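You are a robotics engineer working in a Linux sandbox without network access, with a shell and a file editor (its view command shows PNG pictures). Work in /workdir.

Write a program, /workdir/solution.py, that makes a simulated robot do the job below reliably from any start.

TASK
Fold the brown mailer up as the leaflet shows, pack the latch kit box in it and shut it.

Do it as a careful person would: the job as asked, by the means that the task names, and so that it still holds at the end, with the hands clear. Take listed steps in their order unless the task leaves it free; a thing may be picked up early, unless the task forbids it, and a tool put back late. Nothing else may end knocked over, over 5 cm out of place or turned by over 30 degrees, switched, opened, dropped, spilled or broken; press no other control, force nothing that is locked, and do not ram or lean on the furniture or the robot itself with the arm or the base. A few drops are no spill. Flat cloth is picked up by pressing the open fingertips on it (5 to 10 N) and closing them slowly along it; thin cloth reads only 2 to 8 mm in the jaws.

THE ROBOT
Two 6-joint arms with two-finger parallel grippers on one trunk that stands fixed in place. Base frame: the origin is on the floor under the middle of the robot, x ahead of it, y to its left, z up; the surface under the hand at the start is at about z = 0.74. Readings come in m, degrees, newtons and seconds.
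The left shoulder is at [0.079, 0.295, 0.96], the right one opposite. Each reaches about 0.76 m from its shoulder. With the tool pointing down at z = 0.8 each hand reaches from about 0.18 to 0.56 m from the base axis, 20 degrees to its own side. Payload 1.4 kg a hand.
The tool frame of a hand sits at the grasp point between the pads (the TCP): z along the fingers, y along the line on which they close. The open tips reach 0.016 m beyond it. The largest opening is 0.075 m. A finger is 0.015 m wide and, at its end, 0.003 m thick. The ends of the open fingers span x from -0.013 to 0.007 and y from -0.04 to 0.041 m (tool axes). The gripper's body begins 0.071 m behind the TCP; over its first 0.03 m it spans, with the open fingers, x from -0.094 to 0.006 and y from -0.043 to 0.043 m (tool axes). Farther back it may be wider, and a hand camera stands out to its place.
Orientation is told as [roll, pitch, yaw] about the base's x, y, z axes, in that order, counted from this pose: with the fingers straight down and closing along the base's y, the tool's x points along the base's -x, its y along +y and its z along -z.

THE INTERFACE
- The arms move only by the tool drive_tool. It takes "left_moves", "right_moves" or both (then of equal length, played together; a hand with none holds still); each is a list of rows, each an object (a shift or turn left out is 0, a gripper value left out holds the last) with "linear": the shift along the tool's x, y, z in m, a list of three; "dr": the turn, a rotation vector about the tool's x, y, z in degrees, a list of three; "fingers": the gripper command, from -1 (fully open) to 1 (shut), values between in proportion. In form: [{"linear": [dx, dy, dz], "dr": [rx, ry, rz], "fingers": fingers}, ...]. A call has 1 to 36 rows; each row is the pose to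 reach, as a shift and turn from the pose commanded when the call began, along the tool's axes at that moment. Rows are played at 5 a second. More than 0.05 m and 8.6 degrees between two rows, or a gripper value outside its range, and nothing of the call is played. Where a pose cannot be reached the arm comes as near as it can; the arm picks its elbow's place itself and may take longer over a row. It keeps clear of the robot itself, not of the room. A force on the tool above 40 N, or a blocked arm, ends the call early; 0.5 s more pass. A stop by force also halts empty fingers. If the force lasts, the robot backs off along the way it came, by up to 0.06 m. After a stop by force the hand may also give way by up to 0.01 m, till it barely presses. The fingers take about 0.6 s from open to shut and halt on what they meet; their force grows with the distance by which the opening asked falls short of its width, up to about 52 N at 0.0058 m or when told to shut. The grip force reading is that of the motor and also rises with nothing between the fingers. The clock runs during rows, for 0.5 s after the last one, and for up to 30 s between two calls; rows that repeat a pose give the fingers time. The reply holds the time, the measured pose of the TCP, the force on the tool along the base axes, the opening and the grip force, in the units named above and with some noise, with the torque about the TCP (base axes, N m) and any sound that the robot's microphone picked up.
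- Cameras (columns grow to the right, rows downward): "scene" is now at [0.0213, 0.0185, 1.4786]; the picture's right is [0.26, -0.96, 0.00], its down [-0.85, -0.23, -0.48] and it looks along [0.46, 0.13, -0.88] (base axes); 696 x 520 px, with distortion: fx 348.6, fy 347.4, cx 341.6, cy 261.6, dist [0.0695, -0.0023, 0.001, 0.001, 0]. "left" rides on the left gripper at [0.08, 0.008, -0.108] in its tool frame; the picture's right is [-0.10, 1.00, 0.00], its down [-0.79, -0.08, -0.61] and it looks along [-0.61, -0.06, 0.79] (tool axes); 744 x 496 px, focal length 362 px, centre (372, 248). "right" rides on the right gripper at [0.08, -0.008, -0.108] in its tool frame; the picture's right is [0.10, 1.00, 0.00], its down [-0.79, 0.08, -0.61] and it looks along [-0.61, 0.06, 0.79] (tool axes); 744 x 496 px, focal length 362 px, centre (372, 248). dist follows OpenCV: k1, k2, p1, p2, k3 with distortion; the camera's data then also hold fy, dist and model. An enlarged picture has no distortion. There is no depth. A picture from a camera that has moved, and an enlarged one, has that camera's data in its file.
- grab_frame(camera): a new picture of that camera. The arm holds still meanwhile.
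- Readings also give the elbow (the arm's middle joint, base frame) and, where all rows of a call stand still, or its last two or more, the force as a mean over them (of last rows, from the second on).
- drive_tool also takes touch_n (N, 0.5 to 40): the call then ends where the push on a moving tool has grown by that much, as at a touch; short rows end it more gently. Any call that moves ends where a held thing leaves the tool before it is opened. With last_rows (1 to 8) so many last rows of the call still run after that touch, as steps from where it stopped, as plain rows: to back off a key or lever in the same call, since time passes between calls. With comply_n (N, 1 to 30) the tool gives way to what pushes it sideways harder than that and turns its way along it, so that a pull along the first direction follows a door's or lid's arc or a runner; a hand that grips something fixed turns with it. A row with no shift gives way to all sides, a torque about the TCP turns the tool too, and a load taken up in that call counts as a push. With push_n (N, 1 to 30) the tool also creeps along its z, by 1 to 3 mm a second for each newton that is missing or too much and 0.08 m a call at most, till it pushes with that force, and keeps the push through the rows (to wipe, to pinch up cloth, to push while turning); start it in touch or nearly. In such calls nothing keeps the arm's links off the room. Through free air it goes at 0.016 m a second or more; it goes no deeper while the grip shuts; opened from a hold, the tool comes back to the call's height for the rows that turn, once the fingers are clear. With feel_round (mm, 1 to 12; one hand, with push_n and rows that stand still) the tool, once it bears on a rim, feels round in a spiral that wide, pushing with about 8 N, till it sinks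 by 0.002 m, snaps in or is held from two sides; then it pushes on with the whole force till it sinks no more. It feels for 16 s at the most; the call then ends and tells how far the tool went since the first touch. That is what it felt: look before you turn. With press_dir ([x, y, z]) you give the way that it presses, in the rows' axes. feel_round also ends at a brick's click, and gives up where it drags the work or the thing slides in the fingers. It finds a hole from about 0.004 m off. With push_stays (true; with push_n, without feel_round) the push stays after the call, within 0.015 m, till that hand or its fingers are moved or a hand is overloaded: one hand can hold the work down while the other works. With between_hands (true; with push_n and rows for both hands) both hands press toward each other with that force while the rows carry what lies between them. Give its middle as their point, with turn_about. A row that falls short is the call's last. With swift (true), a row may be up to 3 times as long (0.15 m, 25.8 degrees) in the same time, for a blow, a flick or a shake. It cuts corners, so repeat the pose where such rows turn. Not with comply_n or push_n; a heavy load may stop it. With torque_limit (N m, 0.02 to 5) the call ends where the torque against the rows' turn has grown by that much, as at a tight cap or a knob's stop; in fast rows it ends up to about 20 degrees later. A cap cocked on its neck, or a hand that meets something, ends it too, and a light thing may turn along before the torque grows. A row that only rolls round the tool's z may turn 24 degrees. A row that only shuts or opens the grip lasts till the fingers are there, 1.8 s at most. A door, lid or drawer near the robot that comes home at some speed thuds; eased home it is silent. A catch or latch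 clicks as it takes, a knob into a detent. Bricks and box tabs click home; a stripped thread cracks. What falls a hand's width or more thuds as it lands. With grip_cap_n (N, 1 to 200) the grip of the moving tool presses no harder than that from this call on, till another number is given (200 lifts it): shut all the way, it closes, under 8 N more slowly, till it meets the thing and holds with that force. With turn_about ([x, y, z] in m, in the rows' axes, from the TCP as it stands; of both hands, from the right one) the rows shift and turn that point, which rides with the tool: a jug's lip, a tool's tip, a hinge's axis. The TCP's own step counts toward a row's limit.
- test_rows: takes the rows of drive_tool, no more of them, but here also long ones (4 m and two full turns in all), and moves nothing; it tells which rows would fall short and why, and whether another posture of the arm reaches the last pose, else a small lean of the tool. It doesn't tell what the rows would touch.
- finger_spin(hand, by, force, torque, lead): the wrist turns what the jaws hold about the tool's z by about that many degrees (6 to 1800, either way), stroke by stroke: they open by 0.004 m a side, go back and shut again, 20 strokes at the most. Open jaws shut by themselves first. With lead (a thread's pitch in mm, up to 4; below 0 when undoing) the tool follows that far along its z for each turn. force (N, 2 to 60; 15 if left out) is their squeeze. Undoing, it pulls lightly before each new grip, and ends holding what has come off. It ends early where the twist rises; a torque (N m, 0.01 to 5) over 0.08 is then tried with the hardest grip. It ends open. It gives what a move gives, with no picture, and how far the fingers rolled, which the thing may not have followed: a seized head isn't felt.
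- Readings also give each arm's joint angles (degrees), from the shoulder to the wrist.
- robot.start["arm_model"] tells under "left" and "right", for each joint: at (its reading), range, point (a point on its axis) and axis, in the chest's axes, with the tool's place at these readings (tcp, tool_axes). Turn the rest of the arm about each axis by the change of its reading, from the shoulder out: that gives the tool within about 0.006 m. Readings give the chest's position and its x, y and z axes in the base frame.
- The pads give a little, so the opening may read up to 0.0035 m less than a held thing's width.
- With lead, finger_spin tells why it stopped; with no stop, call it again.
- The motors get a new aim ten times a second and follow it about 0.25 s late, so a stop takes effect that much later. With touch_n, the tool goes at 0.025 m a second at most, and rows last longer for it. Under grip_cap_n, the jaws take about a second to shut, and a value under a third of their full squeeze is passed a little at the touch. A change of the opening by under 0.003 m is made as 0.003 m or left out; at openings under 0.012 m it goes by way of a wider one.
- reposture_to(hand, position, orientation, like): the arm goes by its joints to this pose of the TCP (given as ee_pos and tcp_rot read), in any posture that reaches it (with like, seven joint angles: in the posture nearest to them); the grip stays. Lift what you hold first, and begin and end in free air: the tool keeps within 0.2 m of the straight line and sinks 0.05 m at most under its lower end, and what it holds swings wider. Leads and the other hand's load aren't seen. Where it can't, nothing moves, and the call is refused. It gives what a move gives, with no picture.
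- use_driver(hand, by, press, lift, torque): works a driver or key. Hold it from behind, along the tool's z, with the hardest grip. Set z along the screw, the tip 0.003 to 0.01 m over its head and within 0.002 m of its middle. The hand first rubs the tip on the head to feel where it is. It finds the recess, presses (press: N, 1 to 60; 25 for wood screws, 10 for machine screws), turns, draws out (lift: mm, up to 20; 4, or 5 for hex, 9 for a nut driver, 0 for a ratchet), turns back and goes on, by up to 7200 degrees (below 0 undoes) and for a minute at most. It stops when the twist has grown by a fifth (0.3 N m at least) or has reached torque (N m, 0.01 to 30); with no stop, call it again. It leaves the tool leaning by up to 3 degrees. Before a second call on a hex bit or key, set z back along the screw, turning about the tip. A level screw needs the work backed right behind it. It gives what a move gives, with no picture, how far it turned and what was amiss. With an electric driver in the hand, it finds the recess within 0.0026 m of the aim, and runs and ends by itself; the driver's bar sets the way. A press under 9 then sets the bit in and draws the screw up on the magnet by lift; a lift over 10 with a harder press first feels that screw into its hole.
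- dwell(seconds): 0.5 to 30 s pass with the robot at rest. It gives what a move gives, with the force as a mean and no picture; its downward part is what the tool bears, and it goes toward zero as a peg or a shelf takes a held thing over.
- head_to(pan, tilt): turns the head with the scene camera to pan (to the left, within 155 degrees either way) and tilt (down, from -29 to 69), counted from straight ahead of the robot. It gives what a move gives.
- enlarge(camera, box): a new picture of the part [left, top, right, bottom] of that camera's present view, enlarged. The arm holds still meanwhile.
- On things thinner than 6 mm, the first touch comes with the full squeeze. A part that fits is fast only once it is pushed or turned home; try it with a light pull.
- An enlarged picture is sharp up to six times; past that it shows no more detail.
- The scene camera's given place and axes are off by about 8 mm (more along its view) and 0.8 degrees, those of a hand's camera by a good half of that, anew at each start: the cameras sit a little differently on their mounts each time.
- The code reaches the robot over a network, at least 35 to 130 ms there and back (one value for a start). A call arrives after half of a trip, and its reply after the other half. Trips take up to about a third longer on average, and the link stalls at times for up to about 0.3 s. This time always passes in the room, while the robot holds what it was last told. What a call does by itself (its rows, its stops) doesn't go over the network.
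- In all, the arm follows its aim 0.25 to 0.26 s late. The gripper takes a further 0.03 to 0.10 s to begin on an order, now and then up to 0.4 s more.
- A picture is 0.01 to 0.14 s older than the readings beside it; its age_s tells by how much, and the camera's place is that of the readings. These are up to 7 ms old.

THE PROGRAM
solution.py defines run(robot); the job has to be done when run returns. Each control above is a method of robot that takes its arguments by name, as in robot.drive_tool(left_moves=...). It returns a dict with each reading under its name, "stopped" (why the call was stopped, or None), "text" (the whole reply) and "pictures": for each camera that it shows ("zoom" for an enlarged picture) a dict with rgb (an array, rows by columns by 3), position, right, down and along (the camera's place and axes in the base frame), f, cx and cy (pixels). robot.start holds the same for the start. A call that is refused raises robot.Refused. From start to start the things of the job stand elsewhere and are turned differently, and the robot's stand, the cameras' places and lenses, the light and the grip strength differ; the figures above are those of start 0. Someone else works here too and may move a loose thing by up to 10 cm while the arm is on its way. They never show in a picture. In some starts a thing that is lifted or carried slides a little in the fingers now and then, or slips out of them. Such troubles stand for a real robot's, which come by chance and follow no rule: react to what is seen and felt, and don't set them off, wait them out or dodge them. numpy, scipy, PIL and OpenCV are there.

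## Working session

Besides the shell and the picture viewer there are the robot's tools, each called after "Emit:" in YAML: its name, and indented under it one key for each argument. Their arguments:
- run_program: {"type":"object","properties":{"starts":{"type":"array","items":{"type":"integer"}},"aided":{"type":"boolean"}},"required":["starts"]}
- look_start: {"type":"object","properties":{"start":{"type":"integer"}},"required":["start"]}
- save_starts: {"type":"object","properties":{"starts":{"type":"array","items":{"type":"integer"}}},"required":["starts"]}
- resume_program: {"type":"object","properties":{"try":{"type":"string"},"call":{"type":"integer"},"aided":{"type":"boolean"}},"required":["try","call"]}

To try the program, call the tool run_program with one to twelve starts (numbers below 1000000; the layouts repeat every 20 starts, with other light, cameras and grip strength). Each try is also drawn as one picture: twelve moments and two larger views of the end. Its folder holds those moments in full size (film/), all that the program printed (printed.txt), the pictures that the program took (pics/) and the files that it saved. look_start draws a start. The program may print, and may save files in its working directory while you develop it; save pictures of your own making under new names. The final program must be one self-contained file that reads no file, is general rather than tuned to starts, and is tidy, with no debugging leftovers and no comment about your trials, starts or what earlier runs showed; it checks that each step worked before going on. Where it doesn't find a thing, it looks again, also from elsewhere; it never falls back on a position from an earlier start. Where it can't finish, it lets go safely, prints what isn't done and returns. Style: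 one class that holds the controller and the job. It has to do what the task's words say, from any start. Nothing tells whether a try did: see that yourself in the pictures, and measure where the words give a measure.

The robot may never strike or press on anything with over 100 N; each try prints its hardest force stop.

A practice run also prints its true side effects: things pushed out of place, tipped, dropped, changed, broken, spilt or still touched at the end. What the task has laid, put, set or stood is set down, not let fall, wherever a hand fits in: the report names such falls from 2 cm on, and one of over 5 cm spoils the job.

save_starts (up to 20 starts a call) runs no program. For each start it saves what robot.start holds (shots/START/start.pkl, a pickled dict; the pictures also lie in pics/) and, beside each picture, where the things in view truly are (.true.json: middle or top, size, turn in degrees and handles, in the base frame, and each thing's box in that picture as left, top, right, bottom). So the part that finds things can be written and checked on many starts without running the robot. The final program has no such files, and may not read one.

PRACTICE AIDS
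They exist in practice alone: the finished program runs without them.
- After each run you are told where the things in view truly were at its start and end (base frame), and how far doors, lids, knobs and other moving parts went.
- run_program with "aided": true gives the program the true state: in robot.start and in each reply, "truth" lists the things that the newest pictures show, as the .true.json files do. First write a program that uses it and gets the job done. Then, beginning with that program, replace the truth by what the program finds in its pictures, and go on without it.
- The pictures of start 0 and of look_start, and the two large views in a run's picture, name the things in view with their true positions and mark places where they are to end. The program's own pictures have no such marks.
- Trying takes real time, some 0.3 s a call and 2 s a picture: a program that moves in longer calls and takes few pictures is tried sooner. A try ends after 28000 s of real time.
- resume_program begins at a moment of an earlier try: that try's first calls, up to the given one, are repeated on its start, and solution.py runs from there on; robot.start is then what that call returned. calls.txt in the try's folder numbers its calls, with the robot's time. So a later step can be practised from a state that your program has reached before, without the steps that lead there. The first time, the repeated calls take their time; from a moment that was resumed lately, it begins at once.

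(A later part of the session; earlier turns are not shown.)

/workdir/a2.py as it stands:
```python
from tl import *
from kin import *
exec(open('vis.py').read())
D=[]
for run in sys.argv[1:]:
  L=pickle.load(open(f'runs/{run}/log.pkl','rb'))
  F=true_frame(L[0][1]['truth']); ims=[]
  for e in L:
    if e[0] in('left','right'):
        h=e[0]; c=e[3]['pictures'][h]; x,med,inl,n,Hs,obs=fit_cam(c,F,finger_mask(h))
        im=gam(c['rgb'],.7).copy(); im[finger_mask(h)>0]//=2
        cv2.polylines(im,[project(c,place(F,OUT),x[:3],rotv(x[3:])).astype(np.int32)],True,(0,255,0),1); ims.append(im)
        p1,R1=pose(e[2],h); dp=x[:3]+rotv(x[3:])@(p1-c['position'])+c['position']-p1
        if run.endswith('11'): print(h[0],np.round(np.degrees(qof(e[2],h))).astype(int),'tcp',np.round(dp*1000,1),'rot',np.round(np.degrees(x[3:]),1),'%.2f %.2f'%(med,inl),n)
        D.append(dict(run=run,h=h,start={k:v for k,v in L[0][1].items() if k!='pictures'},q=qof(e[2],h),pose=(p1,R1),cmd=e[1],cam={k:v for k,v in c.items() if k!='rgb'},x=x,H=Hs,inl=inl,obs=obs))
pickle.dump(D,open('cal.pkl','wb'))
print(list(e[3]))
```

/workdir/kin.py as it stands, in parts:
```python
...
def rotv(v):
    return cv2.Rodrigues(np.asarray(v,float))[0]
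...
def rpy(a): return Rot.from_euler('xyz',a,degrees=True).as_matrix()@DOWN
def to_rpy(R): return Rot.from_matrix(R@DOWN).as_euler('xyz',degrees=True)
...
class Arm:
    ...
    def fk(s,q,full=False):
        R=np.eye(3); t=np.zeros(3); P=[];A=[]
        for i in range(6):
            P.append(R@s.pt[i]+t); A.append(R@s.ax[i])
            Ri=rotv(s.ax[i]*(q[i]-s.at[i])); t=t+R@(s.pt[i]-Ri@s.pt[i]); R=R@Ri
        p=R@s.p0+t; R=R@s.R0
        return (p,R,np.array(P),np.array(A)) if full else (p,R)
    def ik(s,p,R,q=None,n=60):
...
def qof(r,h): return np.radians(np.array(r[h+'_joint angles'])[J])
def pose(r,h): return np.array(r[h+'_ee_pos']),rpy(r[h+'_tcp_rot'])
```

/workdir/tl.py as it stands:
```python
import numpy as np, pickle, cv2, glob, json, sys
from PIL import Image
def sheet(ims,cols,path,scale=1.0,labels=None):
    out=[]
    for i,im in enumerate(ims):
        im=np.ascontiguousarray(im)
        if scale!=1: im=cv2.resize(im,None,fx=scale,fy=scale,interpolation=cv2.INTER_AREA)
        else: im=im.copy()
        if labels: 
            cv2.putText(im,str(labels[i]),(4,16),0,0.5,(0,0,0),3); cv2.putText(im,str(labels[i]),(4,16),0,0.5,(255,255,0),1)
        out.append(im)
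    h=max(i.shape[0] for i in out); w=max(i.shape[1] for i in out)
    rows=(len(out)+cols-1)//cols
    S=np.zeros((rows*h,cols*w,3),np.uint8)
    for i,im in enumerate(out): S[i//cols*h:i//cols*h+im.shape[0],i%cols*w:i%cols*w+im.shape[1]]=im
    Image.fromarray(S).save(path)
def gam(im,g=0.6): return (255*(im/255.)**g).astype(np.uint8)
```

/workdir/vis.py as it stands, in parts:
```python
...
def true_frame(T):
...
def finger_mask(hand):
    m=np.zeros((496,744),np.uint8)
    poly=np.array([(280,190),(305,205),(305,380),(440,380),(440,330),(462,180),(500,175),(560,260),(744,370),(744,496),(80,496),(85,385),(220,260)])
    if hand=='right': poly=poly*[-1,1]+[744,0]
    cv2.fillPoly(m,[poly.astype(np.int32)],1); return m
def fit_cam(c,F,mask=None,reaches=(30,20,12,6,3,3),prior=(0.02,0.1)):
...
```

Emit:
run_program:
  starts: [12]

```text
start 12: the program ran to its end; ended at 53 s after 37 calls; force stops 0; side effects: none; picture: runs/005_start12/film.png
truly, at the start (base frame, m): brown mailer middle [0.387, 0.031, 0.741], turned -98.0 degrees; latch kit box middle [0.384, -0.291, 0.754], turned -95.0 degrees; brown mailer inside top [0.391, 0.03, 0.743], turned -98.0 degrees; brown mailer left front ear middle [0.316, 0.159, 0.741], turned to -0.0 degrees (shut 90.0, open 0.0); brown mailer front wall middle [0.298, 0.044, 0.741], turned to 0.0 degrees (shut 90.0, open 0.0); brown mailer left outer wall middle [0.405, 0.154, 0.741], turned to -0.0 degrees (shut 90.0, open 0.0); brown mailer left wall top middle [0.411, 0.189, 0.741], turned to 0.0 degrees (shut 90.0, open 0.0); brown mailer left inner wall middle [0.416, 0.223, 0.741], turned to 0.0 degrees (shut 90.0, open 0.0); brown mailer left back ear middle [0.492, 0.132, 0.741], turned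 to 0.0 degrees (shut 90.0, open 0.0); brown mailer back wall middle [0.477, 0.017, 0.741], turned to -0.0 degrees (shut 90.0, open 0.0); brown mailer right front ear middle [0.282, -0.071, 0.741], turned to -0.0 degrees (shut 90.0, open 0.0); brown mailer right outer wall middle [0.369, -0.093, 0.741], turned to -0.0 degrees (shut 90.0, open 0.0); brown mailer right wall top middle [0.363, -0.127, 0.741], turned to 0.0 degrees (shut 90.0, open 0.0); brown mailer right back ear middle [0.458, -0.097, 0.741], turned to 0.0 degrees (shut 90.0, open 0.0); brown mailer left lid wing middle [0.581, 0.108, 0.741], turned to 0.0 degrees (shut 90.0, open 0.0); brown mailer lid middle [0.564, 0.004, 0.741], turned to -0.0 degrees (shut 90.0, open 0.0)
truly, at the end (base frame, m): brown mailer middle [0.387, 0.031, 0.741], turned -98.0 degrees; latch kit box middle [0.384, -0.291, 0.754], turned -95.0 degrees; brown mailer inside top [0.391, 0.03, 0.743], turned -98.0 degrees; brown mailer left inner wall middle [0.416, 0.223, 0.741], turned to 0.0 degrees (shut 90.0, open 0.0); brown mailer left wall top middle [0.411, 0.189, 0.741], turned to 0.0 degrees (shut 90.0, open 0.0); brown mailer left front ear middle [0.316, 0.159, 0.741], turned to -0.0 degrees (shut 90.0, open 0.0); brown mailer left outer wall middle [0.405, 0.154, 0.741], turned to -0.0 degrees (shut 90.0, open 0.0); brown mailer left back ear middle [0.492, 0.132, 0.741], turned to 0.0 degrees (shut 90.0, open 0.0); brown mailer front wall middle [0.298, 0.044, 0.741], turned to 0.0 degrees (shut 90.0, open 0.0); brown mailer left lid wing middle [0.581, 0.108, 0.741], turned to 0.0 degrees (shut 90.0, open 0.0); brown mailer back wall middle [0.477, 0.017, 0.741], turned to -0.0 degrees (shut 90.0, open 0.0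); brown mailer right inner wall middle [0.358, -0.161, 0.741], turned to 0.0 degrees (shut 90.0, open 0.0)
truly, parts that move: brown mailer left front ear turns from 90 (shut) to 0 (open) degrees: -0 at the start, -0 to -0 on the way, -0 at the end; brown mailer front wall turns from 90 (shut) to 0 (open) degrees: 0 at the start, 0 to 0 on the way, 0 at the end; brown mailer left outer wall turns from 90 (shut) to 0 (open) degrees: -0 at the start, -0 to -0 on the way, -0 at the end; brown mailer left wall top turns from 90 (shut) to 0 (open) degrees: 0 at the start, 0 to 0 on the way, 0 at the end; brown mailer left inner wall turns from 90 (shut) to 0 (open) degrees: 0 at the start, 0 to 0 on the way, 0 at the end; brown mailer left back ear turns from 90 (shut) to 0 (open) degrees: 0 at the start, 0 to 0 on the way, 0 at the end; brown mailer back wall turns from 90 (shut) to 0 (open) degrees: -0 at the start, -0 to -0 on the way, -0 at the end; brown mailer right front ear turns from 90 (shut) to 0 (open) degrees: -0 at the start, -0 to -0 on the way, -0 at the end
   31.5 dp [ 2.  -1.1  5.6] dq [ 0.2  -0.86 -0.31  0.69 -0.11  0.33] z 0.8076 F [0.2 0.3 1.3] 
touch    34.7 dp [ 2.8 -1.1 14.4] dq [ 0.25 -2.47 -0.51  2.49 -0.12  0.28] z 0.7564 F [0.1 0.6 0.1] stopped in row 6 (left hand): the force on the tool changed by as much as was asked; the commanded pose now lies on the row's line, as far along as the tool got
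clock: 34.7
left_ee_pos: [0.3628, 0.4069, 0.7564]
left_tcp_rot: [0.0, -10.5, 0.0]
left_ft_force: [0.1, 0.6, 0.1]
left_torque: [-0.04, 0.06, -0.01]
left_opening: 0.0
left_grasp_force: 39.7
left_joint a
['left_ee_pos', 'left_tcp_rot', 'left_ft_force', 'left_torque', 'left_opening', 'left_grasp_force', 'left_joint angles', 'left_elbow', "left joints allow a turn about the tool's z of", 'stopped in row 6 (left hand)']
hold     35.9 dp [0. 0. 0.] dq [0. 0. 0. 0. 0. 0.] z 0.7564 F [ 0.1 -0.6  0.3] 
dn4      36.9 dp [ 0.  -0.2  3.7] dq [ 0.03 -0.64 -0.11  0.75  0.01  0.03] z 0.7561 F [ 0.2 -0.2  2.3] 
dn4      37.9 dp [-0.1  0.2  7.5] dq [-0.04 -1.3  -0.24  1.54 -0.01 -0.04] z 0.7559 F [-1.8  0.3  5.4] 
dn4      39.0 dp [-0.1  0.1 11. ] dq [-0.02 -1.92 -0.32  2.25 -0.   -0.02] z 0.7554 F [-1.7 -0.4 10.3] 
dn4      40.0 dp [-0.1  0.  14.8] dq [-0.01 -2.6  -0.41  3.01 -0.   -0.01] z 0.7552 F [-2.7 -0.3 11.2] 
dn4      41.0 dp [-0.2  0.4 18.5] dq [-0.08 -3.27 -0.49  3.76 -0.01 -0.08] z 0.7549 F [-2.9 -1.  16.3] 
dn4      42.0 dp [-0.1  0.  22.4] dq [ 0.01 -3.92 -0.65  4.67  0.03  0.01] z 0.7548 F [-2.9 -2.  19.1] 
dwell    44.7 dp [-0.1  0.  22.4] dq [ 0.01 -3.92 -0.65  4.67  0.03  0.01] z 0.7548 F [-4.8 -1.7 18.8] 
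up       46.1 dp [-3.3 -1.2 -5.5] dq [ 0.03  0.71  0.53 -0.51  0.05  0.09] z 0.7969 F [ 0.3 -0.5 -0.2] 
dn       47.5 dp [2.6 1.  4.8] dq [-0.01 -0.71 -0.35  0.52  0.03  0.02] z 0.7672 F [-0.2 -0.1  1.6] 
push     50.1 dp [ 3.5  0.7 -6.7] dq [ 0.08  1.46 -0.33 -1.45 -0.   -0.  ] z 0.7557 F [-2.1 -1.2  6.8] 
clock: 50.1
left_ee_pos: [0.3663, 0.4076, 0.7557]
left_tcp_rot: [0.1, -10.8, -0.1]
left_ft_force: [-2.1, -1.2, 6.8]
left_mean force: [-1.22, -0.16, 4.57]
left_still pressing with: 6
left_torque: [-0.0
up       51.6 dp [ -2.2  -1.3 -23.1] dq [ 0.08  3.45  1.45 -4.05 -0.02  0.03] z 0.7893 F [ 0.6 -0.8  0.1] 

right_joint angles: [-39.4, 4.3, 0.0, 94.7, 80.6, 90.4, -39.3]
right_elbow: [0.091, -0.3251, 1.2232]
left joints allow a turn about the tool's z of: [100.0, -140.0]
chest position: [0.0001, 0.0002, 0.9601]
chest axes: [[1.0, 0.0, 0.0], [0.0, 1.0, 0.0], [0.0, 0.0, 1.0]]
head pan, tilt: [-25.5, 63.9]
```

```bash
cd /workdir; head -24 runs/005_start12/printed.txt | cut -c1-130
```

```text
repo     1.4 dp [ 0.4  0.6 -1.9] dq [ 0.23  0.76 -0.51  0.29  0.61  0.1 ] z 0.8581 F [0.9 1.4 0.3] 
dwell    3.0 dp [-0.1  1.4 -2. ] dq [ 0.06  0.73 -0.44  0.25  0.6   0.04] z 0.8580 F [ 1.4  0.3 -0.3] 
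dwell    6.6 dp [-0.2  1.2 -2. ] dq [ 0.09  0.7  -0.4   0.24  0.61  0.06] z 0.8580 F [0.3 0.1 0. ] 
hold     7.6 dp [-0.2  1.2 -2. ] dq [ 0.09  0.7  -0.4   0.24  0.61  0.06] z 0.8580 F [ 0.8 -0.6 -0.7] 
shut     9.5 dp [-0.2  0.5 -2.1] dq [ 0.16  0.69 -0.36  0.24  0.52  0.13] z 0.8579 F [0.2 0.4 0. ] 
[1. 0. 0.] 10.9 dp [-1.6  1.8  1. ] dq [-0.16 -0.73  0.81 -0.59  0.31 -0.34] z 0.8610 F [-1.7  0.3 -0.2] 
[-1.  0.  0.] 12.3 dp [ 0.1 -0.8 -1.8] dq [ 0.36  0.83 -0.62  0.56  0.55  0.52] z 0.8582 F [ 1.5 -0.4 -0.6] 
[0. 1. 0.] 13.7 dp [-1.  -0.4  0.6] dq [ 0.28 -0.58  0.65 -0.47  0.66  0.4 ] z 0.8606 F [-0.6 -0.6  0.2] 
[ 0. -1.  0.] 15.2 dp [ 0.2  0.5 -2.7] dq [-0.16  0.92 -0.52  0.31 -0.24 -0.3 ] z 0.8573 F [ 1.3 -0.1 -0.2] 
[0. 0. 1.] 16.6 dp [-2.5 -1.  -6.2] dq [-0.08  0.66  0.66 -0.4  -0.26 -0.22] z 0.8938 F [ 0.1  0.5 -0.6] 
[ 0.  0. -1.] 18.0 dp [1.8 0.3 4.7] dq [-0.09 -0.55 -0.48  0.49 -0.33 -0.26] z 0.8647 F [ 0.1 -0.1  0.6] 
dwell    21.6 dp [1.6 0.2 4.6] dq [-0.07 -0.5  -0.51  0.58 -0.29 -0.24] z 0.8646 F [ 0.  -0.6 -0.2] 
up2      22.5 dp [1.6 0.1 2.6] dq [-0.05 -0.32 -0.25  0.13 -0.29 -0.22] z 0.8646 F [-0.4 -1.3  0.9] 
up2      23.3 dp [1.5 0.2 0.7] dq [-0.07 -0.15  0.01 -0.3  -0.29 -0.25] z 0.8647 F [-0.5 -0.4  0.2] 
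up2      24.1 dp [ 0.7 -0.3 -1.3] dq [-0.05  0.04  0.27 -0.52 -0.32 -0.23] z 0.8647 F [-0.2 -0.3 -0.3] 
up2      24.9 dp [-1.1 -0.4 -3.1] dq [-0.12  0.21  0.5  -0.51 -0.29 -0.22] z 0.8649 F [ 0.4 -0.5 -0.3] 
up2      25.8 dp [-2.6 -1.3 -5. ] dq [-0.03  0.39  0.75 -0.53 -0.25 -0.16] z 0.8650 F [ 0.1 -0.3 -0.4] 
up2      26.6 dp [-2.6 -1.3 -5.5] dq [-0.01  0.51  0.72 -0.52 -0.22 -0.15] z 0.8665 F [ 0.4 -1.3 -1.1] 
y2       27.4 dp [-2.5 -2.2 -4.6] dq [ 0.13  0.39  0.65 -0.35 -0.18  0.1 ] z 0.8674 F [-0.1  0.  -1.2] 
y2       28.2 dp [-2.3 -3.5 -4.6] dq [ 0.34  0.26  0.81 -0.5  -0.16  0.4 ] z 0.8674 F [-0.3  0.1 -0.7] 
y2       29.1 dp [-2.  -3.7 -3.8] dq [ 0.36  0.14  0.76 -0.43 -0.17  0.53] z 0.8682 F [-1.  -0.2 -1.1] 
y2       29.9 dp [-1.5 -3.  -3.1] dq [ 0.34  0.    0.77 -0.54 -0.05  0.42] z 0.8689 F [-0.7 -0.6  0. ] 
dn       31.5 dp [ 2.  -1.1  5.6] dq [ 0.2  -0.86 -0.31  0.69 -0.11  0.33] z 0.8076 F [0.2 0.3 1.3] 
touch    34.7 dp [ 2.8 -1.1 14.4] dq [ 0.25 -2.47 -0.51  2.49 -0.12  0.28] z 0.7564 F [0.1 0.6 0.1] stopped in row 6 (left hand): 
```

```bash
cd /workdir
cat >> vis.py <<'EOF'
def find_tips(rgbs,cam_R,c):
    g=np.max([cv2.GaussianBlur(i[150:270,200:550].astype('f4').mean(2),(0,0),.6) for i in rgbs],0) if len(rgbs)<3 else np.percentile([i[150:270,200:550].astype('f4').mean(2) for i in rgbs],70,axis=0).astype('f4')
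    g=cv2.resize(g,None,fx=4,fy=4,interpolation=cv2.INTER_CUBIC); out=[]
    for a,b in((0,700),(700,1400)):
        w=g[:,a:b]; lo=np.percentile(w[-60:],12); hi=np.median(w[:100])
        n,lab=cv2.connectedComponents((w<(lo+hi)/2).astype(np.uint8)); k=np.bincount(lab[-1][lab[-1]>0]).argmax()
        ys,xs=np.nonzero(lab==k); y=ys.min(); x=xs[(ys>y+3)&(ys<=y+8)].mean()
        out.append((200+(a+x+.5)/4-.5,150+(y+.5)/4-.5))
    return np.array(out),g
def tips3d(uv,c,Rt,sep=0.078):
    d=[c['along']+c['right']*(u-c['cx'])/c['f']+c['down']*(v-c['cy'])/c['f'] for u,v in uv]
    k,res,_,_=np.linalg.lstsq(np.array([-d[0],d[1]]).T,Rt[:,1]*sep,rcond=None)
    return c['position']+(k[0]*d[0]+k[1]*d[1])/2, Rt.T@(k[1]*d[1]-k[0]*d[0])
EOF
cat > e_cal.py <<'EOF'
def run(robot):
    log=[('start',robot.start)]
    T={t['name']:t for t in robot.start['truth']}
    c=np.array(T['brown mailer']['centre'])
    rng=np.random.default_rng(int(c[1]*1000))
    park={'left':[0.2,0.55,1.0],'right':[0.25,-0.42,0.97]}
    for h in park: robot.reposture_to(hand=h,position=park[h],orientation=[0,0,0])
    log.append(('scene',robot.grab_frame(camera='scene')))
    for h in ('left','right'):
        arm=Arm(robot.start,h); n=0; tries=0
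        while n<18 and tries<20000:
            tries+=1
            p=c+[rng.uniform(-.15,.15),rng.uniform(-.3,.3),rng.uniform(.07,.2)]
            R=rotv([0,0,rng.uniform(-2.4,2.4)])@rpy([rng.uniform(-45,45),rng.uniform(-65,25),0])
            cam=p+R@[.08,0,-.108]; d=R@[-.35,0,.93]; hit=cam+d*(cam[2]-.74)/-d[2]
            if np.linalg.norm((hit-c-[.03,0,0])[:2])>.14 or cam[2]<.9 or p[0]<.25 or cam[0]<.22: continue
            q,e=arm.ik(p,R)
            if e>1e-3 or np.min(np.minimum(q-arm.lim[:,0],arm.lim[:,1]-q))<.08: continue
            try: r=robot.reposture_to(hand=h,position=list(p),orientation=list(to_rpy(R)))
            except robot.Refused as e: continue
            r=robot.dwell(seconds=1)
            g=robot.grab_frame(camera=h); r=robot.dwell(seconds=0.5)
            log.append((h,(p,R),r,g)); n+=1
        r=robot.drive_tool(**{h+'_moves':[{'fingers':1}]*3})
        n=0
        for k in range(400):
            p=np.array([c[0],c[1],.79])+[rng.uniform(-.03,.05),rng.uniform(-.07,.07),0]
            R=rotv([0,0,rng.uniform(-2,2)])@rpy([rng.uniform(-40,40)*(n%2),rng.uniform(-65,25)*(1-n%2),0])
            q,e=arm.ik(p,R)
            if e>1e-3 or np.min(np.minimum(q-arm.lim[:,0],arm.lim[:,1]-q))<.12: continue
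            p[2]=.83
            try: r=robot.reposture_to(hand=h,position=list(p),orientation=list(to_rpy(R)))
            except robot.Refused as e: continue
            robot.drive_tool(**{h+'_moves':[{'linear':list(R.T@[0,0,-.025*i])} for i in (1,2)]})
            r=robot.drive_tool(touch_n=2,**{h+'_moves':[{'linear':list(R.T@[0,0,-.01*i])} for i in range(1,7)]})
            r2=robot.drive_tool(**{h+'_moves':[{'linear':list(R.T@[0,0,-.007])}]*2})
            log.append((h+'_t',R,r,r2))
            robot.drive_tool(**{h+'_moves':[{'linear':list(R.T@[0,0,.025*i])} for i in (1,2,3,4)]})
            n+=1
            if n==6: break
        robot.reposture_to(hand=h,position=park[h],orientation=[0,0,0])
    pickle.dump(log,open('log.pkl','wb'))
EOF
cat kin.py e_cal.py > solution.py
cat > a4.py <<'EOF'
from tl import *
from kin import *
exec(open('vis.py').read())
for run in ('004_start11','004_start12'):
  L=pickle.load(open(f'runs/{run}/log.pkl','rb'))
  for h in('left','right'):
    E=[e for e in L if e[0]==h]
    for sub in (E[:6],E[6:12],E[12:]):
        c=E[0][3]['pictures'][h]; p,R=pose(E[0][2],h)
        uv,g=find_tips([e[3]['pictures'][h]['rgb'] for e in sub],None,c); m,d=tips3d(uv,c,R)
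        print(run,h,np.round(uv.ravel(),1),np.round(R.T@(m-p)*1000,1),np.round(d*1000,1))
EOF
python3 a4.py
```

```text
004_start11 left [280.7 208.6 488.8 191.4] [12.3  5.8 10.2] [-0.1 78.  -0.1]
004_start11 left [280.8 208.9 488.7 191.4] [12.2  5.8 10.2] [-0.1 78.  -0. ]
004_start11 left [280.8 208.6 488.6 191.4] [12.2  5.8 10.3] [-0.1 78.  -0.1]
004_start11 right [267.3 196.1 474.  214.6] [ 9.4 -1.5  9. ] [-0.5 78.  -0.3]
004_start11 right [267.3 195.9 474.1 214.9] [ 9.5 -1.5  9. ] [-0.6 78.  -0.4]
004_start11 right [267.2 196.1 474.1 214.9] [ 9.5 -1.5  8.9] [-0.5 78.  -0.3]
004_start12 left [273.7 221.6 469.4 206.4] [ 2.1 -1.1 13.4] [-0.5 78.  -0.3]
004_start12 left [273.7 221.6 469.5 206.4] [ 2.1 -1.1 13.4] [-0.5 78.  -0.3]
004_start12 left [273.8 221.4 469.4 206.4] [ 2.1 -1.1 13.5] [-0.6 78.  -0.4]
004_start12 right [268.4 197.1 469.2 213.6] [ 7.1 -1.3 12.7] [ 0.1 78.   0.1]
004_start12 right [268.5 197.1 469.1 213.6] [ 7.  -1.3 12.8] [ 0.1 78.   0.1]
004_start12 right [268.4 197.1 469.2 213.4] [ 7.1 -1.3 12.8] [ 0.2 78.   0.1]
```

Emit:
run_program:
  starts: [1,3,13,16]
  aided: true

```text
start 1: the program ran to its end; ended at 237 s after 214 calls; force stops 0; side effects: none; picture: runs/006_start1/film.png
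truly, at the start (base frame, m): brown mailer middle [0.339, 0.136, 0.741], turned -118.0 degrees; latch kit box middle [0.332, -0.182, 0.754], turned 139.0 degrees; brown mailer inside top [0.343, 0.134, 0.743], turned -118.0 degrees; brown mailer left front ear middle [0.316, 0.281, 0.741], turned to -0.0 degrees (shut 90.0, open 0.0); brown mailer front wall middle [0.26, 0.179, 0.741], turned to 0.0 degrees (shut 90.0, open 0.0); brown mailer left outer wall middle [0.398, 0.246, 0.741], turned to -0.0 degrees (shut 90.0, open 0.0); brown mailer left wall top middle [0.415, 0.277, 0.741], turned to 0.0 degrees (shut 90.0, open 0.0); brown mailer left inner wall middle [0.431, 0.307, 0.741], turned to 0.0 degrees (shut 90.0, open 0.0); brown mailer left back ear middle [0.473, 0.196, 0.741], turned to 0.0 degrees (shut 90.0, open 0.0); brown mailer right inner wall middle [0.247, -0.035, 0.741], turned to 0.0 degrees (shut 90.0, open 0.0); brown mailer right back ear middle [0.363, -0.008, 0.741], turned to 0.0 degrees (shut 90.0, open 0.0); brown mailer back wall middle [0.419, 0.093, 0.741], turned to -0.0 degrees (shut 90.0, open 0.0); brown mailer right wall top middle [0.263, -0.005, 0.741], turned to 0.0 degrees (shut 90.0, open 0.0); brown mailer right outer wall middle [0.28, 0.026, 0.741], turned to -0.0 degrees (shut 90.0, open 0.0); brown mailer right front ear middle [0.206, 0.076, 0.741], turned to -0.0 degrees (shut 90.0, open 0.0); brown mailer right lid wing middle [0.448, -0.042, 0.741], turned to 0.0 degrees (shut 90.0, open 0.0)
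truly, at the end (base frame, m): brown mailer middle [0.343, 0.136, 0.741], turned -118.0 degrees; latch kit box middle [0.332, -0.182, 0.754], turned 139.0 degrees; brown mailer inside top [0.346, 0.135, 0.743], turned -118.0 degrees; brown mailer left front ear middle [0.319, 0.281, 0.742], turned to 0.0 degrees (shut 90.0, open 0.0); brown mailer left inner wall middle [0.434, 0.308, 0.742], turned to 0.0 degrees (shut 90.0, open 0.0); brown mailer left wall top middle [0.418, 0.278, 0.742], turned to 0.0 degrees (shut 90.0, open 0.0); brown mailer left outer wall middle [0.401, 0.247, 0.742], turned to 0.0 degrees (shut 90.0, open 0.0)
truly, parts that move: brown mailer left front ear turns from 90 (shut) to 0 (open) degrees: -0 at the start, -0 to -0 on the way, 0 at the end; brown mailer front wall turns from 90 (shut) to 0 (open) degrees: 0 at the start, 0 to 0 on the way, 0 at the end; brown mailer left outer wall turns from 90 (shut) to 0 (open) degrees: -0 at the start, -0 to -0 on the way, 0 at the end; brown mailer left wall top turns from 90 (shut) to 0 (open) degrees: 0 at the start, 0 to 0 on the way, 0 at the end; brown mailer left inner wall turns from 90 (shut) to 0 (open) degrees: 0 at the start, 0 to 0 on the way, 0 at the end; brown mailer left back ear turns from 90 (shut) to 0 (open) degrees: 0 at the start, 0 to 0 on the way, 0 at the end; brown mailer right inner wall turns from 90 (shut) to 0 (open) degrees: 0 at the start, 0 to 0 on the way, 0 at the end; brown mailer right back ear turns from 90 (shut) to 0 (open) degrees: 0 at the start, 0 to 0 on the way, 0 at the end

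start 3: the program ran to its end; ended at 238 s after 211 calls; force stops 0; side effects: none; picture: runs/006_start3/film.png
truly, at the start (base frame, m): brown mailer middle [0.416, 0.082, 0.741], turned -129.0 degrees; latch kit box middle [0.387, -0.187, 0.754], turned 91.0 degrees; brown mailer inside top [0.419, 0.079, 0.743], turned -129.0 degrees; brown mailer front wall middle [0.346, 0.139, 0.741], turned to 0.0 degrees (shut 90.0, open 0.0); brown mailer right front ear middle [0.274, 0.048, 0.741], turned to -0.0 degrees (shut 90.0, open 0.0); brown mailer right inner wall middle [0.293, -0.069, 0.741], turned to 0.0 degrees (shut 90.0, open 0.0); brown mailer right back ear middle [0.412, -0.065, 0.741], turned to 0.0 degrees (shut 90.0, open 0.0); brown mailer right wall top middle [0.315, -0.042, 0.741], turned to 0.0 degrees (shut 90.0, open 0.0); brown mailer right lid wing middle [0.489, -0.114, 0.741], turned to 0.0 degrees (shut 90.0, open 0.0); brown mailer left front ear middle [0.421, 0.228, 0.741], turned to -0.0 degrees (shut 90.0, open 0.0); brown mailer right outer wall middle [0.337, -0.015, 0.741], turned to -0.0 degrees (shut 90.0, open 0.0); brown mailer left outer wall middle [0.495, 0.179, 0.741], turned to -0.0 degrees (shut 90.0, open 0.0); brown mailer back wall middle [0.487, 0.024, 0.741], turned to -0.0 degrees (shut 90.0, open 0.0); brown mailer left wall top middle [0.517, 0.206, 0.741], turned to 0.0 degrees (shut 90.0, open 0.0); brown mailer lid middle [0.555, -0.032, 0.741], turned to -0.0 degrees (shut 90.0, open 0.0); brown mailer left back ear middle [0.559, 0.115, 0.741], turned to 0.0 degrees (shut 90.0, open 0.0)
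truly, at the end (base frame, m): brown mailer middle [0.417, 0.081, 0.741], turned -129.0 degrees; latch kit box middle [0.387, -0.187, 0.754], turned 91.0 degrees; brown mailer inside top [0.42, 0.079, 0.743], turned -129.0 degrees; brown mailer right inner wall middle [0.294, -0.069, 0.742], turned to -0.0 degrees (shut 90.0, open 0.0); ice chest middle [0.467, -0.78, 0.828], turned -90.0 degrees; brown mailer right wall top middle [0.316, -0.042, 0.742], turned to -0.0 degrees (shut 90.0, open 0.0); brown mailer right lid wing middle [0.49, -0.114, 0.742], turned to 0.0 degrees (shut 90.0, open 0.0)
truly, parts that move: brown mailer front wall turns from 90 (shut) to 0 (open) degrees: 0 at the start, 0 to 0 on the way, 0 at the end; brown mailer right front ear turns from 90 (shut) to 0 (open) degrees: -0 at the start, -0 to -0 on the way, -0 at the end; brown mailer right inner wall turns from 90 (shut) to 0 (open) degrees: 0 at the start, 0 to 0 on the way, -0 at the end; brown mailer right back ear turns from 90 (shut) to 0 (open) degrees: 0 at the start, 0 to 0 on the way, 0 at the end; brown mailer right wall top turns from 90 (shut) to 0 (open) degrees: 0 at the start, 0 to 0 on the way, -0 at the end; brown mailer right lid wing turns from 90 (shut) to 0 (open) degrees: 0 at the start, 0 to 0 on the way, 0 at the end; brown mailer left front ear turns from 90 (shut) to 0 (open) degrees: -0 at the start, -0 to -0 on the way, 0 at the end; brown mailer right outer wall turns from 90 (shut) to 0 (open) degrees: -0 at the start, -0 to -0 on the way, 0 at the end

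start 13: the program ran to its end; ended at 241 s after 211 calls; force stops 0; side effects: none; picture: runs/006_start13/film.png
truly, at the start (base frame, m): brown mailer middle [0.364, 0.087, 0.741], turned -69.0 degrees; latch kit box middle [0.332, -0.242, 0.754], turned 89.0 degrees; brown mailer inside top [0.368, 0.088, 0.743], turned -69.0 degrees; brown mailer left outer wall middle [0.319, 0.203, 0.741], turned to -0.0 degrees (shut 90.0, open 0.0); brown mailer right front ear middle [0.323, -0.054, 0.741], turned to -0.0 degrees (shut 90.0, open 0.0); brown mailer left wall top middle [0.306, 0.236, 0.741], turned to 0.0 degrees (shut 90.0, open 0.0); brown mailer left back ear middle [0.405, 0.227, 0.741], turned to 0.0 degrees (shut 90.0, open 0.0); brown mailer left inner wall middle [0.294, 0.268, 0.741], turned to 0.0 degrees (shut 90.0, open 0.0); brown mailer left front ear middle [0.239, 0.163, 0.741], turned to -0.0 degrees (shut 90.0, open 0.0); brown mailer back wall middle [0.449, 0.12, 0.741], turned to -0.0 degrees (shut 90.0, open 0.0); brown mailer right wall top middle [0.422, -0.062, 0.741], turned to 0.0 degrees (shut 90.0, open 0.0); brown mailer right inner wall middle [0.435, -0.094, 0.741], turned to 0.0 degrees (shut 90.0, open 0.0); brown mailer right outer wall middle [0.41, -0.03, 0.741], turned to -0.0 degrees (shut 90.0, open 0.0); brown mailer front wall middle [0.28, 0.054, 0.741], turned to 0.0 degrees (shut 90.0, open 0.0); brown mailer left lid wing middle [0.494, 0.25, 0.741], turned to 0.0 degrees (shut 90.0, open 0.0); brown mailer lid middle [0.532, 0.152, 0.741], turned to -0.0 degrees (shut 90.0, open 0.0)
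truly, at the end (base frame, m): brown mailer middle [0.371, 0.087, 0.741], turned -69.0 degrees; latch kit box middle [0.332, -0.242, 0.754], turned 89.0 degrees; brown mailer inside top [0.375, 0.089, 0.743], turned -69.0 degrees; brown mailer left inner wall middle [0.3, 0.268, 0.742], turned to -0.0 degrees (shut 90.0, open 0.0); brown mailer left wall top middle [0.313, 0.236, 0.742], turned to -0.0 degrees (shut 90.0, open 0.0); brown mailer right front ear middle [0.331, -0.053, 0.742], turned to 0.0 degrees (shut 90.0, open 0.0); brown mailer right inner wall middle [0.442, -0.093, 0.742], turned to -0.0 degrees (shut 90.0, open 0.0); brown mailer left outer wall middle [0.326, 0.204, 0.742], turned to 0.0 degrees (shut 90.0, open 0.0)
truly, parts that move: brown mailer left outer wall turns from 90 (shut) to 0 (open) degrees: -0 at the start, -0 to -0 on the way, 0 at the end; brown mailer right front ear turns from 90 (shut) to 0 (open) degrees: -0 at the start, -0 to -0 on the way, 0 at the end; brown mailer left wall top turns from 90 (shut) to 0 (open) degrees: 0 at the start, 0 to 0 on the way, -0 at the end; brown mailer left back ear turns from 90 (shut) to 0 (open) degrees: 0 at the start, 0 to 0 on the way, 0 at the end; brown mailer left inner wall turns from 90 (shut) to 0 (open) degrees: 0 at the start, 0 to 0 on the way, -0 at the end; brown mailer left front ear turns from 90 (shut) to 0 (open) degrees: -0 at the start, -0 to 0.1 on the way, 0.1 at the end; brown mailer back wall turns from 90 (shut) to 0 (open) degrees: -0 at the start, -0 to -0 on the way, 0 at the end; brown mailer right wall top turns from 90 (shut) to 0 (open) degrees: 0 at the start, 0 to 0 on the way, -0 at the end

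start 16: the program ran to its end; ended at 243 s after 211 calls; force stops 0; side effects: none; picture: runs/006_start16/film.png
truly, at the start (base frame, m): brown mailer middle [0.41, 0.073, 0.741], turned -113.0 degrees; latch kit box middle [0.458, -0.151, 0.754], turned 152.0 degrees; brown mailer inside top [0.414, 0.072, 0.743], turned -113.0 degrees; brown mailer left front ear middle [0.374, 0.215, 0.741], turned to -0.0 degrees (shut 90.0, open 0.0); brown mailer left outer wall middle [0.46, 0.188, 0.741], turned to -0.0 degrees (shut 90.0, open 0.0); brown mailer left wall top middle [0.473, 0.22, 0.741], turned to 0.0 degrees (shut 90.0, open 0.0); brown mailer front wall middle [0.327, 0.109, 0.741], turned to 0.0 degrees (shut 90.0, open 0.0); brown mailer left inner wall middle [0.487, 0.252, 0.741], turned to 0.0 degrees (shut 90.0, open 0.0); brown mailer left back ear middle [0.538, 0.145, 0.741], turned to 0.0 degrees (shut 90.0, open 0.0); brown mailer back wall middle [0.493, 0.037, 0.741], turned to -0.0 degrees (shut 90.0, open 0.0); brown mailer right front ear middle [0.282, 0.002, 0.741], turned to -0.0 degrees (shut 90.0, open 0.0); brown mailer right outer wall middle [0.361, -0.042, 0.741], turned to -0.0 degrees (shut 90.0, open 0.0); brown mailer left lid wing middle [0.617, 0.099, 0.741], turned to 0.0 degrees (shut 90.0, open 0.0); brown mailer right wall top middle [0.347, -0.074, 0.741], turned to 0.0 degrees (shut 90.0, open 0.0); brown mailer right back ear middle [0.446, -0.069, 0.741], turned to 0.0 degrees (shut 90.0, open 0.0); brown mailer lid middle [0.575, 0.002, 0.741], turned to -0.0 degrees (shut 90.0, open 0.0)
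truly, at the end (base frame, m): brown mailer middle [0.412, 0.075, 0.741], turned -113.0 degrees; latch kit box middle [0.458, -0.151, 0.754], turned 152.0 degrees; brown mailer inside top [0.415, 0.073, 0.743], turned -113.0 degrees; brown mailer right inner wall middle [0.336, -0.104, 0.742], turned to -0.0 degrees (shut 90.0, open 0.0); brown mailer right wall top middle [0.349, -0.072, 0.742], turned to -0.0 degrees (shut 90.0, open 0.0)
truly, parts that move: brown mailer left front ear turns from 90 (shut) to 0 (open) degrees: -0 at the start, -0 to -0 on the way, 0 at the end; brown mailer left outer wall turns from 90 (shut) to 0 (open) degrees: -0 at the start, -0 to 0.2 on the way, 0 at the end; brown mailer left wall top turns from 90 (shut) to 0 (open) degrees: 0 at the start, 0 to 0 on the way, -0 at the end; brown mailer front wall turns from 90 (shut) to 0 (open) degrees: 0 at the start, 0 to 0 on the way, 0 at the end; brown mailer left inner wall turns from 90 (shut) to 0 (open) degrees: 0 at the start, 0 to 0 on the way, -0 at the end; brown mailer left back ear turns from 90 (shut) to 0 (open) degrees: 0 at the start, 0 to 0 on the way, 0 at the end; brown mailer back wall turns from 90 (shut) to 0 (open) degrees: -0 at the start, -0 to -0 on the way, -0 at the end; brown mailer right front ear turns from 90 (shut) to 0 (open) degrees: -0 at the start, -0 to -0 on the way, 0 at the end
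```

```bash
cd /workdir; cat > a2.py <<'EOF'
from tl import *
from kin import *
exec(open('vis.py').read())
D=[];TT=[]
for run in sys.argv[1:]:
  L=pickle.load(open(f'runs/{run}/log.pkl','rb')); st={k:v for k,v in L[0][1].items() if k!='pictures'}
  for h in('left','right'):
    E=[e for e in L if e[0]==h]; arm=Arm(st,h)
    c=E[0][3]['pictures'][h]
    uv,g=find_tips([e[3]['pictures'][h]['rgb'] for e in E],None,c)
    loc=[]
    for e in E:
        c=e[3]['pictures'][h]; p,R=pose(e[2],h); loc.append(np.r_[R.T@(c['position']-p),R.T@c['right'],R.T@c['down'],R.T@c['along']])
    loc=np.median(loc,0); cl=dict(position=loc[:3],right=loc[3:6],down=loc[6:9],along=loc[9:],f=c['f'],cx=c['cx'],cy=c['cy'])
    tip,d=tips3d(uv,cl,np.eye(3)); print(run,h,np.round(tip*1000,1),np.round(d*1000,1),np.round(loc,4),c['f'])
    for e in E:
        F=true_frame(e[3]['truth']) if len([t for t in e[3]['truth'] if 'mailer' in t['name']])>8 else F
        c=e[3]['pictures'][h]; x,med,inl,n,Hs,obs=fit_cam(c,F,finger_mask(h))
        Rc=np.array([c['right'],c['down'],c['along']]).T; R=Rot.from_matrix(Rc@loc[3:].reshape(3,3)).as_matrix(); p=c['position']-R@loc[:3]
        q,_=arm.ik(p,R,qof(e[2],h)); qc,_=arm.ik(*e[1],q)
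        D.append(dict(run=run,h=h,start=st,q=q,qc=qc,cam=c['position'],x=x,H=Hs,inl=inl,tip=tip,d=d))
    for e in L:
        if e[0]==h+'_t':
            q,_=arm.ik(*pose(e[3],h),qof(e[3],h)); TT.append(dict(run=run,h=h,q=q,F=e[3][h+'_ft_force'],st=e[2]['stopped']))
pickle.dump((D,TT),open('cal.pkl','wb'))
EOF
python3 a2.py 004_start11 004_start12 006_start1 006_start3 006_start13 006_start16 | cut -c1-200
cat > a3.py <<'EOF'
from tl import *
from kin import *
np.set_printoptions(linewidth=220,suppress=True)
D,TT=pickle.load(open('cal.pkl','rb'))
TIP=np.array([.007,0,.014])
LAG=np.radians([.25,.75,.65,.5,.45,.4])
names=['o1','o2','o3','o4','o5','o6','g2','g3','g4','g5','g6','e1','e2','e3','e4','e5','e6','s4','s5','s6','bx','by','bz','brx','bry','rad','flex','l2','l3','tx','ty','tz','mx','my','mz']
def feats(arm,q,way):
    p,R,P,A=arm.fk(q,True); tip=p+R@TIP
    ms=[(1,1.47,(P[1]+P[2])/2),(2,0.98,(P[2]+P[3])/2),(3,0.47,P[3]*.5+P[5]*.5),(4,0.4,P[5]),(5,0.7,p+R@[-.04,0,-.09])]
    g=np.array([sum(A[i]@np.cross(c-P[i],[0,0,-9.81*m]) for k,m,c in ms if k>=i) for i in range(6)])
    Jm=np.vstack([np.cross(A,tip-P).T,A.T])
    tr=lambda v:np.r_[v,0,0,0]; ro=lambda a,c:np.r_[np.cross(a,tip-c),a]; un=lambda v:v/np.linalg.norm(v)
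    I=np.eye(3); rad=np.cross(A[1],[0,0,1])
    cols=list(Jm.T)+list((Jm*g).T[1:])+list((Jm*way).T)+list((Jm*np.tanh(g/.1)).T[3:])+[tr(v) for v in I]+[ro(v,P[0]) for v in I[:2]]+[tr(rad),ro(A[1],P[0])*g[1],tr(un(P[2]-P[1])),tr(un(P[3]-P[2]))]+[tr(v) for v in R.T]
    return np.array(cols).T,tip,R
S={}
for d in D:
    if d['inl']<.8: continue
    arm=Arm(d['start'],d['h']); A,tip,R=feats(arm,d['q'],np.clip((d['qc']-d['q'])/LAG,-1,1))
    A=np.hstack([A,np.vstack([np.zeros((3,3)),R])])
    p=tip-R@TIP; seen=p+R@d['tip']; l=seen-d['cam']; dR=rotv(d['x'][3:])
    b=np.r_[d['cam']+d['x'][:3]+dR@l-tip,d['x'][3:]]
    G=np.eye(6); G[:3,3:]=-np.cross(np.eye(3),l)
    C=G@np.linalg.inv(d['H'])@G.T*.25+np.diag([.0004**2]*3+[.0015**2]*3)
    S.setdefault((d['run'],d['h']),[]).append((A,b,np.linalg.inv(C),arm))
n=len(names); mu=np.zeros(n); var=np.array([.02]*6+[.005]*5+[.005]*9+[.005]*3+[.01]*2+[.005,.003]+[.005]*5+[.007]*3)**2
zero=[names.index(k) for k in ('o1','o6','bx','by','brx','bry','ty','mx','my','mz')]
sg=lambda h:np.array([-1 if (k=='o5' and 0) else 1 for k in names])
def solve(E,mu,var):
    w=np.ones(len(E))
    for it in range(4):
        H=np.diag(1/var)+sum(k*A.T@W@A for k,(A,b,W,_) in zip(w,E)); x=np.linalg.solve(H,mu/var+sum(k*A.T@W@b for k,(A,b,W,_) in zip(w,E)))
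        w=np.array([1/(1+(A@x-b)@W@(A@x-b)/20) for A,b,W,_ in E])
    return x,np.linalg.inv(H)
for it in range(150):
    R_=[solve(E,mu,var) for E in S.values()]; X=np.array([r[0] for r in R_]); mu=X.mean(0); mu[zero]=0
    var=np.mean((X-mu)**2,0)+np.mean([np.diag(r[1]) for r in R_],0); var[-3:]=np.minimum(var[-3:],.006**2)
for k,m,v in zip(names,mu,var): print('%s %.2f+-%.2f'%(k,m*1000,v**.5*1000),end='; ')
print()
for (key,E),x in zip(S.items(),X):
    er=np.array([A@x-b for A,b,W,_ in E]); x6,_=solve(E[:6],mu,var); e6=np.array([A@x6-b for A,b,W,_ in E[6:]])
    print(key,len(E),np.round(np.median(np.abs(er[:,:3]),0)*1480,2),'from 6:',np.round(np.median(np.abs(e6[:,:3]),0)*1480,2),np.round(np.degrees(x[:6]),1))
    for t in TT:
        if (t['run'],t['h'])==key:
            A,tip,R=feats(E[0][3],t['q'],np.zeros(6)); z=(tip+A[:3]@x[:-3])[2]; print('[%4.1f n=%.2f,%.2f]'%((z-.7427)*1000,-R[2,0],abs(R[2,1])),end=' ')
    print()
pickle.dump((names,mu,var,dict(zip(S,X))),open('prior.pkl','wb'))
EOF
time python3 a3.py
```

```text
004_start11 left [11.8  4.9 10.2] [-0.2 78.  -0.1] [ 8.060e-02  7.600e-03 -1.078e-01 -9.800e-02  9.952e-01  1.000e-04
 -7.869e-01 -7.730e-02 -6.122e-01 -6.092e-01 -6.010e-02  7.907e-01] 361.6
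004_start11 right [ 9.4 -1.   9. ] [-0.5 78.  -0.3] [ 7.950e-02 -8.000e-03 -1.080e-01  9.650e-02  9.953e-01 -1.000e-04
 -7.871e-01  7.620e-02 -6.121e-01 -6.092e-01  5.910e-02  7.908e-01] 361.6
004_start12 left [ 2.7 -1.1 13.7] [-0.4 78.  -0.3] [ 0.0796  0.0074 -0.108  -0.0996  0.995   0.     -0.7863 -0.0787 -0.6128
 -0.6097 -0.0611  0.7903] 361.6
004_start12 right [ 7.2 -1.4 12.8] [ 0.1 78.   0. ] [ 7.960e-02 -7.600e-03 -1.080e-01  9.550e-02  9.954e-01  8.000e-04
 -7.875e-01  7.600e-02 -6.116e-01 -6.089e-01  5.780e-02  7.912e-01] 361.6
006_start1 left [ 8.5 -2.6 16. ] [ 0.4 78.   0.2] [ 7.940e-02  7.300e-03 -1.078e-01 -9.660e-02  9.953e-01 -1.000e-04
 -7.872e-01 -7.650e-02 -6.119e-01 -6.090e-01 -5.900e-02  7.910e-01] 361.6
006_start1 right [ 5.1 -3.8 14.7] [ 0.3 78.   0.2] [ 0.0796 -0.0075 -0.108   0.098   0.9952  0.     -0.7871  0.0775 -0.6119
 -0.6089  0.0602  0.7909] 361.6
006_start3 left [11.2  0.  11.5] [ 0.2 78.   0.1] [ 0.0805  0.0069 -0.108  -0.098   0.9952  0.0013 -0.7873 -0.0768 -0.6114
 -0.6085 -0.061   0.7913] 361.6
006_start3 right [ 6.8 -3.9 18.2] [ 0.1 78.   0.1] [ 7.960e-02 -7.700e-03 -1.078e-01  9.580e-02  9.954e-01 -1.000e-04
 -7.878e-01  7.570e-02 -6.113e-01 -6.084e-01  5.870e-02  7.914e-01] 361.6
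006_start13 left [ 6.3  1.6 20.3] [ 0.3 78.   0.1] [ 8.050e-02  7.400e-03 -1.079e-01 -9.700e-02  9.953e-01 -2.000e-04
 -7.872e-01 -7.690e-02 -6.119e-01 -6.090e-01 -5.930e-02  7.909e-01] 361.6
006_start13 right [13.1 -1.7  7.2] [ 0.5 78.   0.3] [ 0.0795 -0.0081 -0.1079  0.0976  0.9952 -0.     -0.7868  0.0772 -0.6122
 -0.6093  0.06    0.7906] 361.6
006_start16 left [-1.1  4.4 19.9] [ 0.7 78.   0.5] [ 7.890e-02  8.200e-03 -1.075e-01 -9.730e-02  9.953e-01 -4.000e-04
 -7.871e-01 -7.710e-02 -6.120e-01 -6.091e-01 -5.930e-02  7.909e-01] 361.6
006_start16 right [11.6 -2.3 16.6] [ 0.7 78.   0.4] [ 8.030e-02 -7.700e-03 -1.080e-01  9.760e-02  9.952e-01 -4.000e-04
 -7.867e-01  7.730e-02 -6.125e-01 -6.095e-01  6.010e-02  7.905e-01] 361.6
o1 0.00+-6.61; o2 5.16+-4.62; o3 2.58+-6.42; o4 -4.46+-21.01; o5 4.59+-21.53; o6 0.00+-35.36; g2 0.49+-0.03; g3 0.47+-0.08; g4 5.31+-0.16; g5 5.83+-0.45; g6 0.06+-4.67; e1 -3.28+-0.04; e2 -1.08+-0.18; e3 -0.51+-0.05; e4 -0.51+-0.07; e5 -1.15+-0.05; e6 -1.10+-0.36; s4 2.01+-0.36; s5 2.06+-0.44; s6 0.40+-1.26; bx 0.00+-6.08; by 0.00+-2.64; bz -0.67+-0.58; brx 0.00+-1.12; bry 0.00+-18.65; rad -1.11+-0.18; flex 0.27+-0.04; l2 -0.61+-0.07; l3 -0.38+-0.10; tx -1.15+-0.66; ty 0.00+-0.33; tz 0.44+-0.18; mx 0.00+-5.73; my 0.00+-5.35; mz 0.00+-6.00; 
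('004_start11', 'left') 22 [0.87 0.53 0.56] from 6: [0.71 0.86 0.72] [ 0.3 -0.   0.3  0.2  1.1 -1.8]

('004_start11', 'right') 22 [0.22 0.35 0.43] from 6: [0.43 0.45 0.6 ] [ 0.5  0.3  0.2  0.4  1.4 -1.4]

('004_start12', 'left') 22 [0.59 0.34 0.32] from 6: [0.41 0.6  0.23] [ 0.3  0.   0.4  0.1  1.7 -0.1]

('004_start12', 'right') 22 [0.58 0.47 0.61] from 6: [0.82 0.65 0.85] [0.2 0.2 0.1 2.8 1.2 0.5]

('006_start1', 'left') 18 [0.9  0.49 0.6 ] from 6: [0.79 0.73 0.72] [-0.5 -0.1  0.3 -2.3 -1.6  1.1]
[ 1.1 n=0.14,0.00] [ 1.6 n=0.02,0.35] [ 2.7 n=-0.13,0.01] [ 1.4 n=-0.00,0.21] [ 1.2 n=0.27,0.01] [ 1.6 n=-0.01,0.45] 
('006_start1', 'right') 18 [0.36 0.36 0.37] from 6: [0.33 0.23 0.3 ] [ 0.6  0.4 -0.3  0.3  1.7  2.4]
[22.3 n=0.65,0.01] [ 1.3 n=0.01,0.45] [25.2 n=0.53,0.03] [ 1.4 n=0.01,0.36] [ 9.6 n=0.19,0.00] [ 1.2 n=0.02,0.62] 
('006_start3', 'left') 18 [0.35 0.66 0.31] from 6: [0.42 0.62 0.38] [-0.2  0.6  0.2 -0.4 -0.4 -0.9]
[ 0.9 n=0.28,0.02] [ 1.3 n=0.01,0.10] [ 0.8 n=0.56,0.01] [ 1.8 n=-0.00,0.26] [ 1.1 n=0.14,0.00] [ 1.1 n=-0.00,0.23] 
('006_start3', 'right') 18 [0.53 0.53 0.48] from 6: [0.53 0.51 0.64] [-0.2  0.7  0.3 -0.4 -0.9 -2.6]
[ 0.4 n=0.00,0.02] [ 0.6 n=-0.00,0.07] [ 0.6 n=0.76,0.02] [ 0.9 n=0.01,0.26] [ 0.5 n=0.83,0.00] [ 1.5 n=0.03,0.38] 
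('006_start13', 'left') 18 [0.83 0.56 0.33] from 6: [0.94 0.48 0.59] [ 0.1  0.1  0.   0.  -0.  -5.3]
[ 0.4 n=0.53,0.01] [ 2.2 n=0.02,0.61] [ 0.5 n=0.39,0.00] [ 1.6 n=0.01,0.55] [ 0.4 n=0.72,0.02] [ 2.0 n=0.01,0.50] 
('006_start13', 'right') 18 [0.52 0.59 0.37] from 6: [1.01 1.5  1.25] [-0.1  0.6 -0.1 -1.4 -0.2  0.8]
[ 1.2 n=0.59,0.01] [ 1.2 n=0.02,0.46] [14.4 n=0.18,0.01] [ 1.4 n=-0.00,0.65] [ 1.1 n=0.58,0.01] [ 2.2 n=0.01,0.57] 
('006_start16', 'left') 18 [0.5  0.55 0.4 ] from 6: [0.69 0.56 0.31] [-0.7  0.3  0.9 -1.2 -1.9 -0.2]
[ 1.4 n=0.81,0.01] [ 0.5 n=0.01,0.01] [ 1.0 n=0.32,0.01] [ 1.3 n=0.01,0.44] [ 1.0 n=0.37,0.01] [ 0.8 n=-0.01,0.14] 
('006_start16', 'right') 18 [0.53 0.51 0.45] from 6: [0.36 0.57 0.61] [ 0.3  0.4 -0.5 -1.1  1.2  0.2]
[ 3.0 n=0.75,0.02] [14.4 n=-0.00,0.06] [ 1.1 n=0.29,0.02] [22.6 n=0.00,0.24] [ 0.7 n=0.70,0.02] [ 6.9 n=0.01,0.56] 
real	0m2.428s
user	0m2.579s
sys	0m0.048s
```

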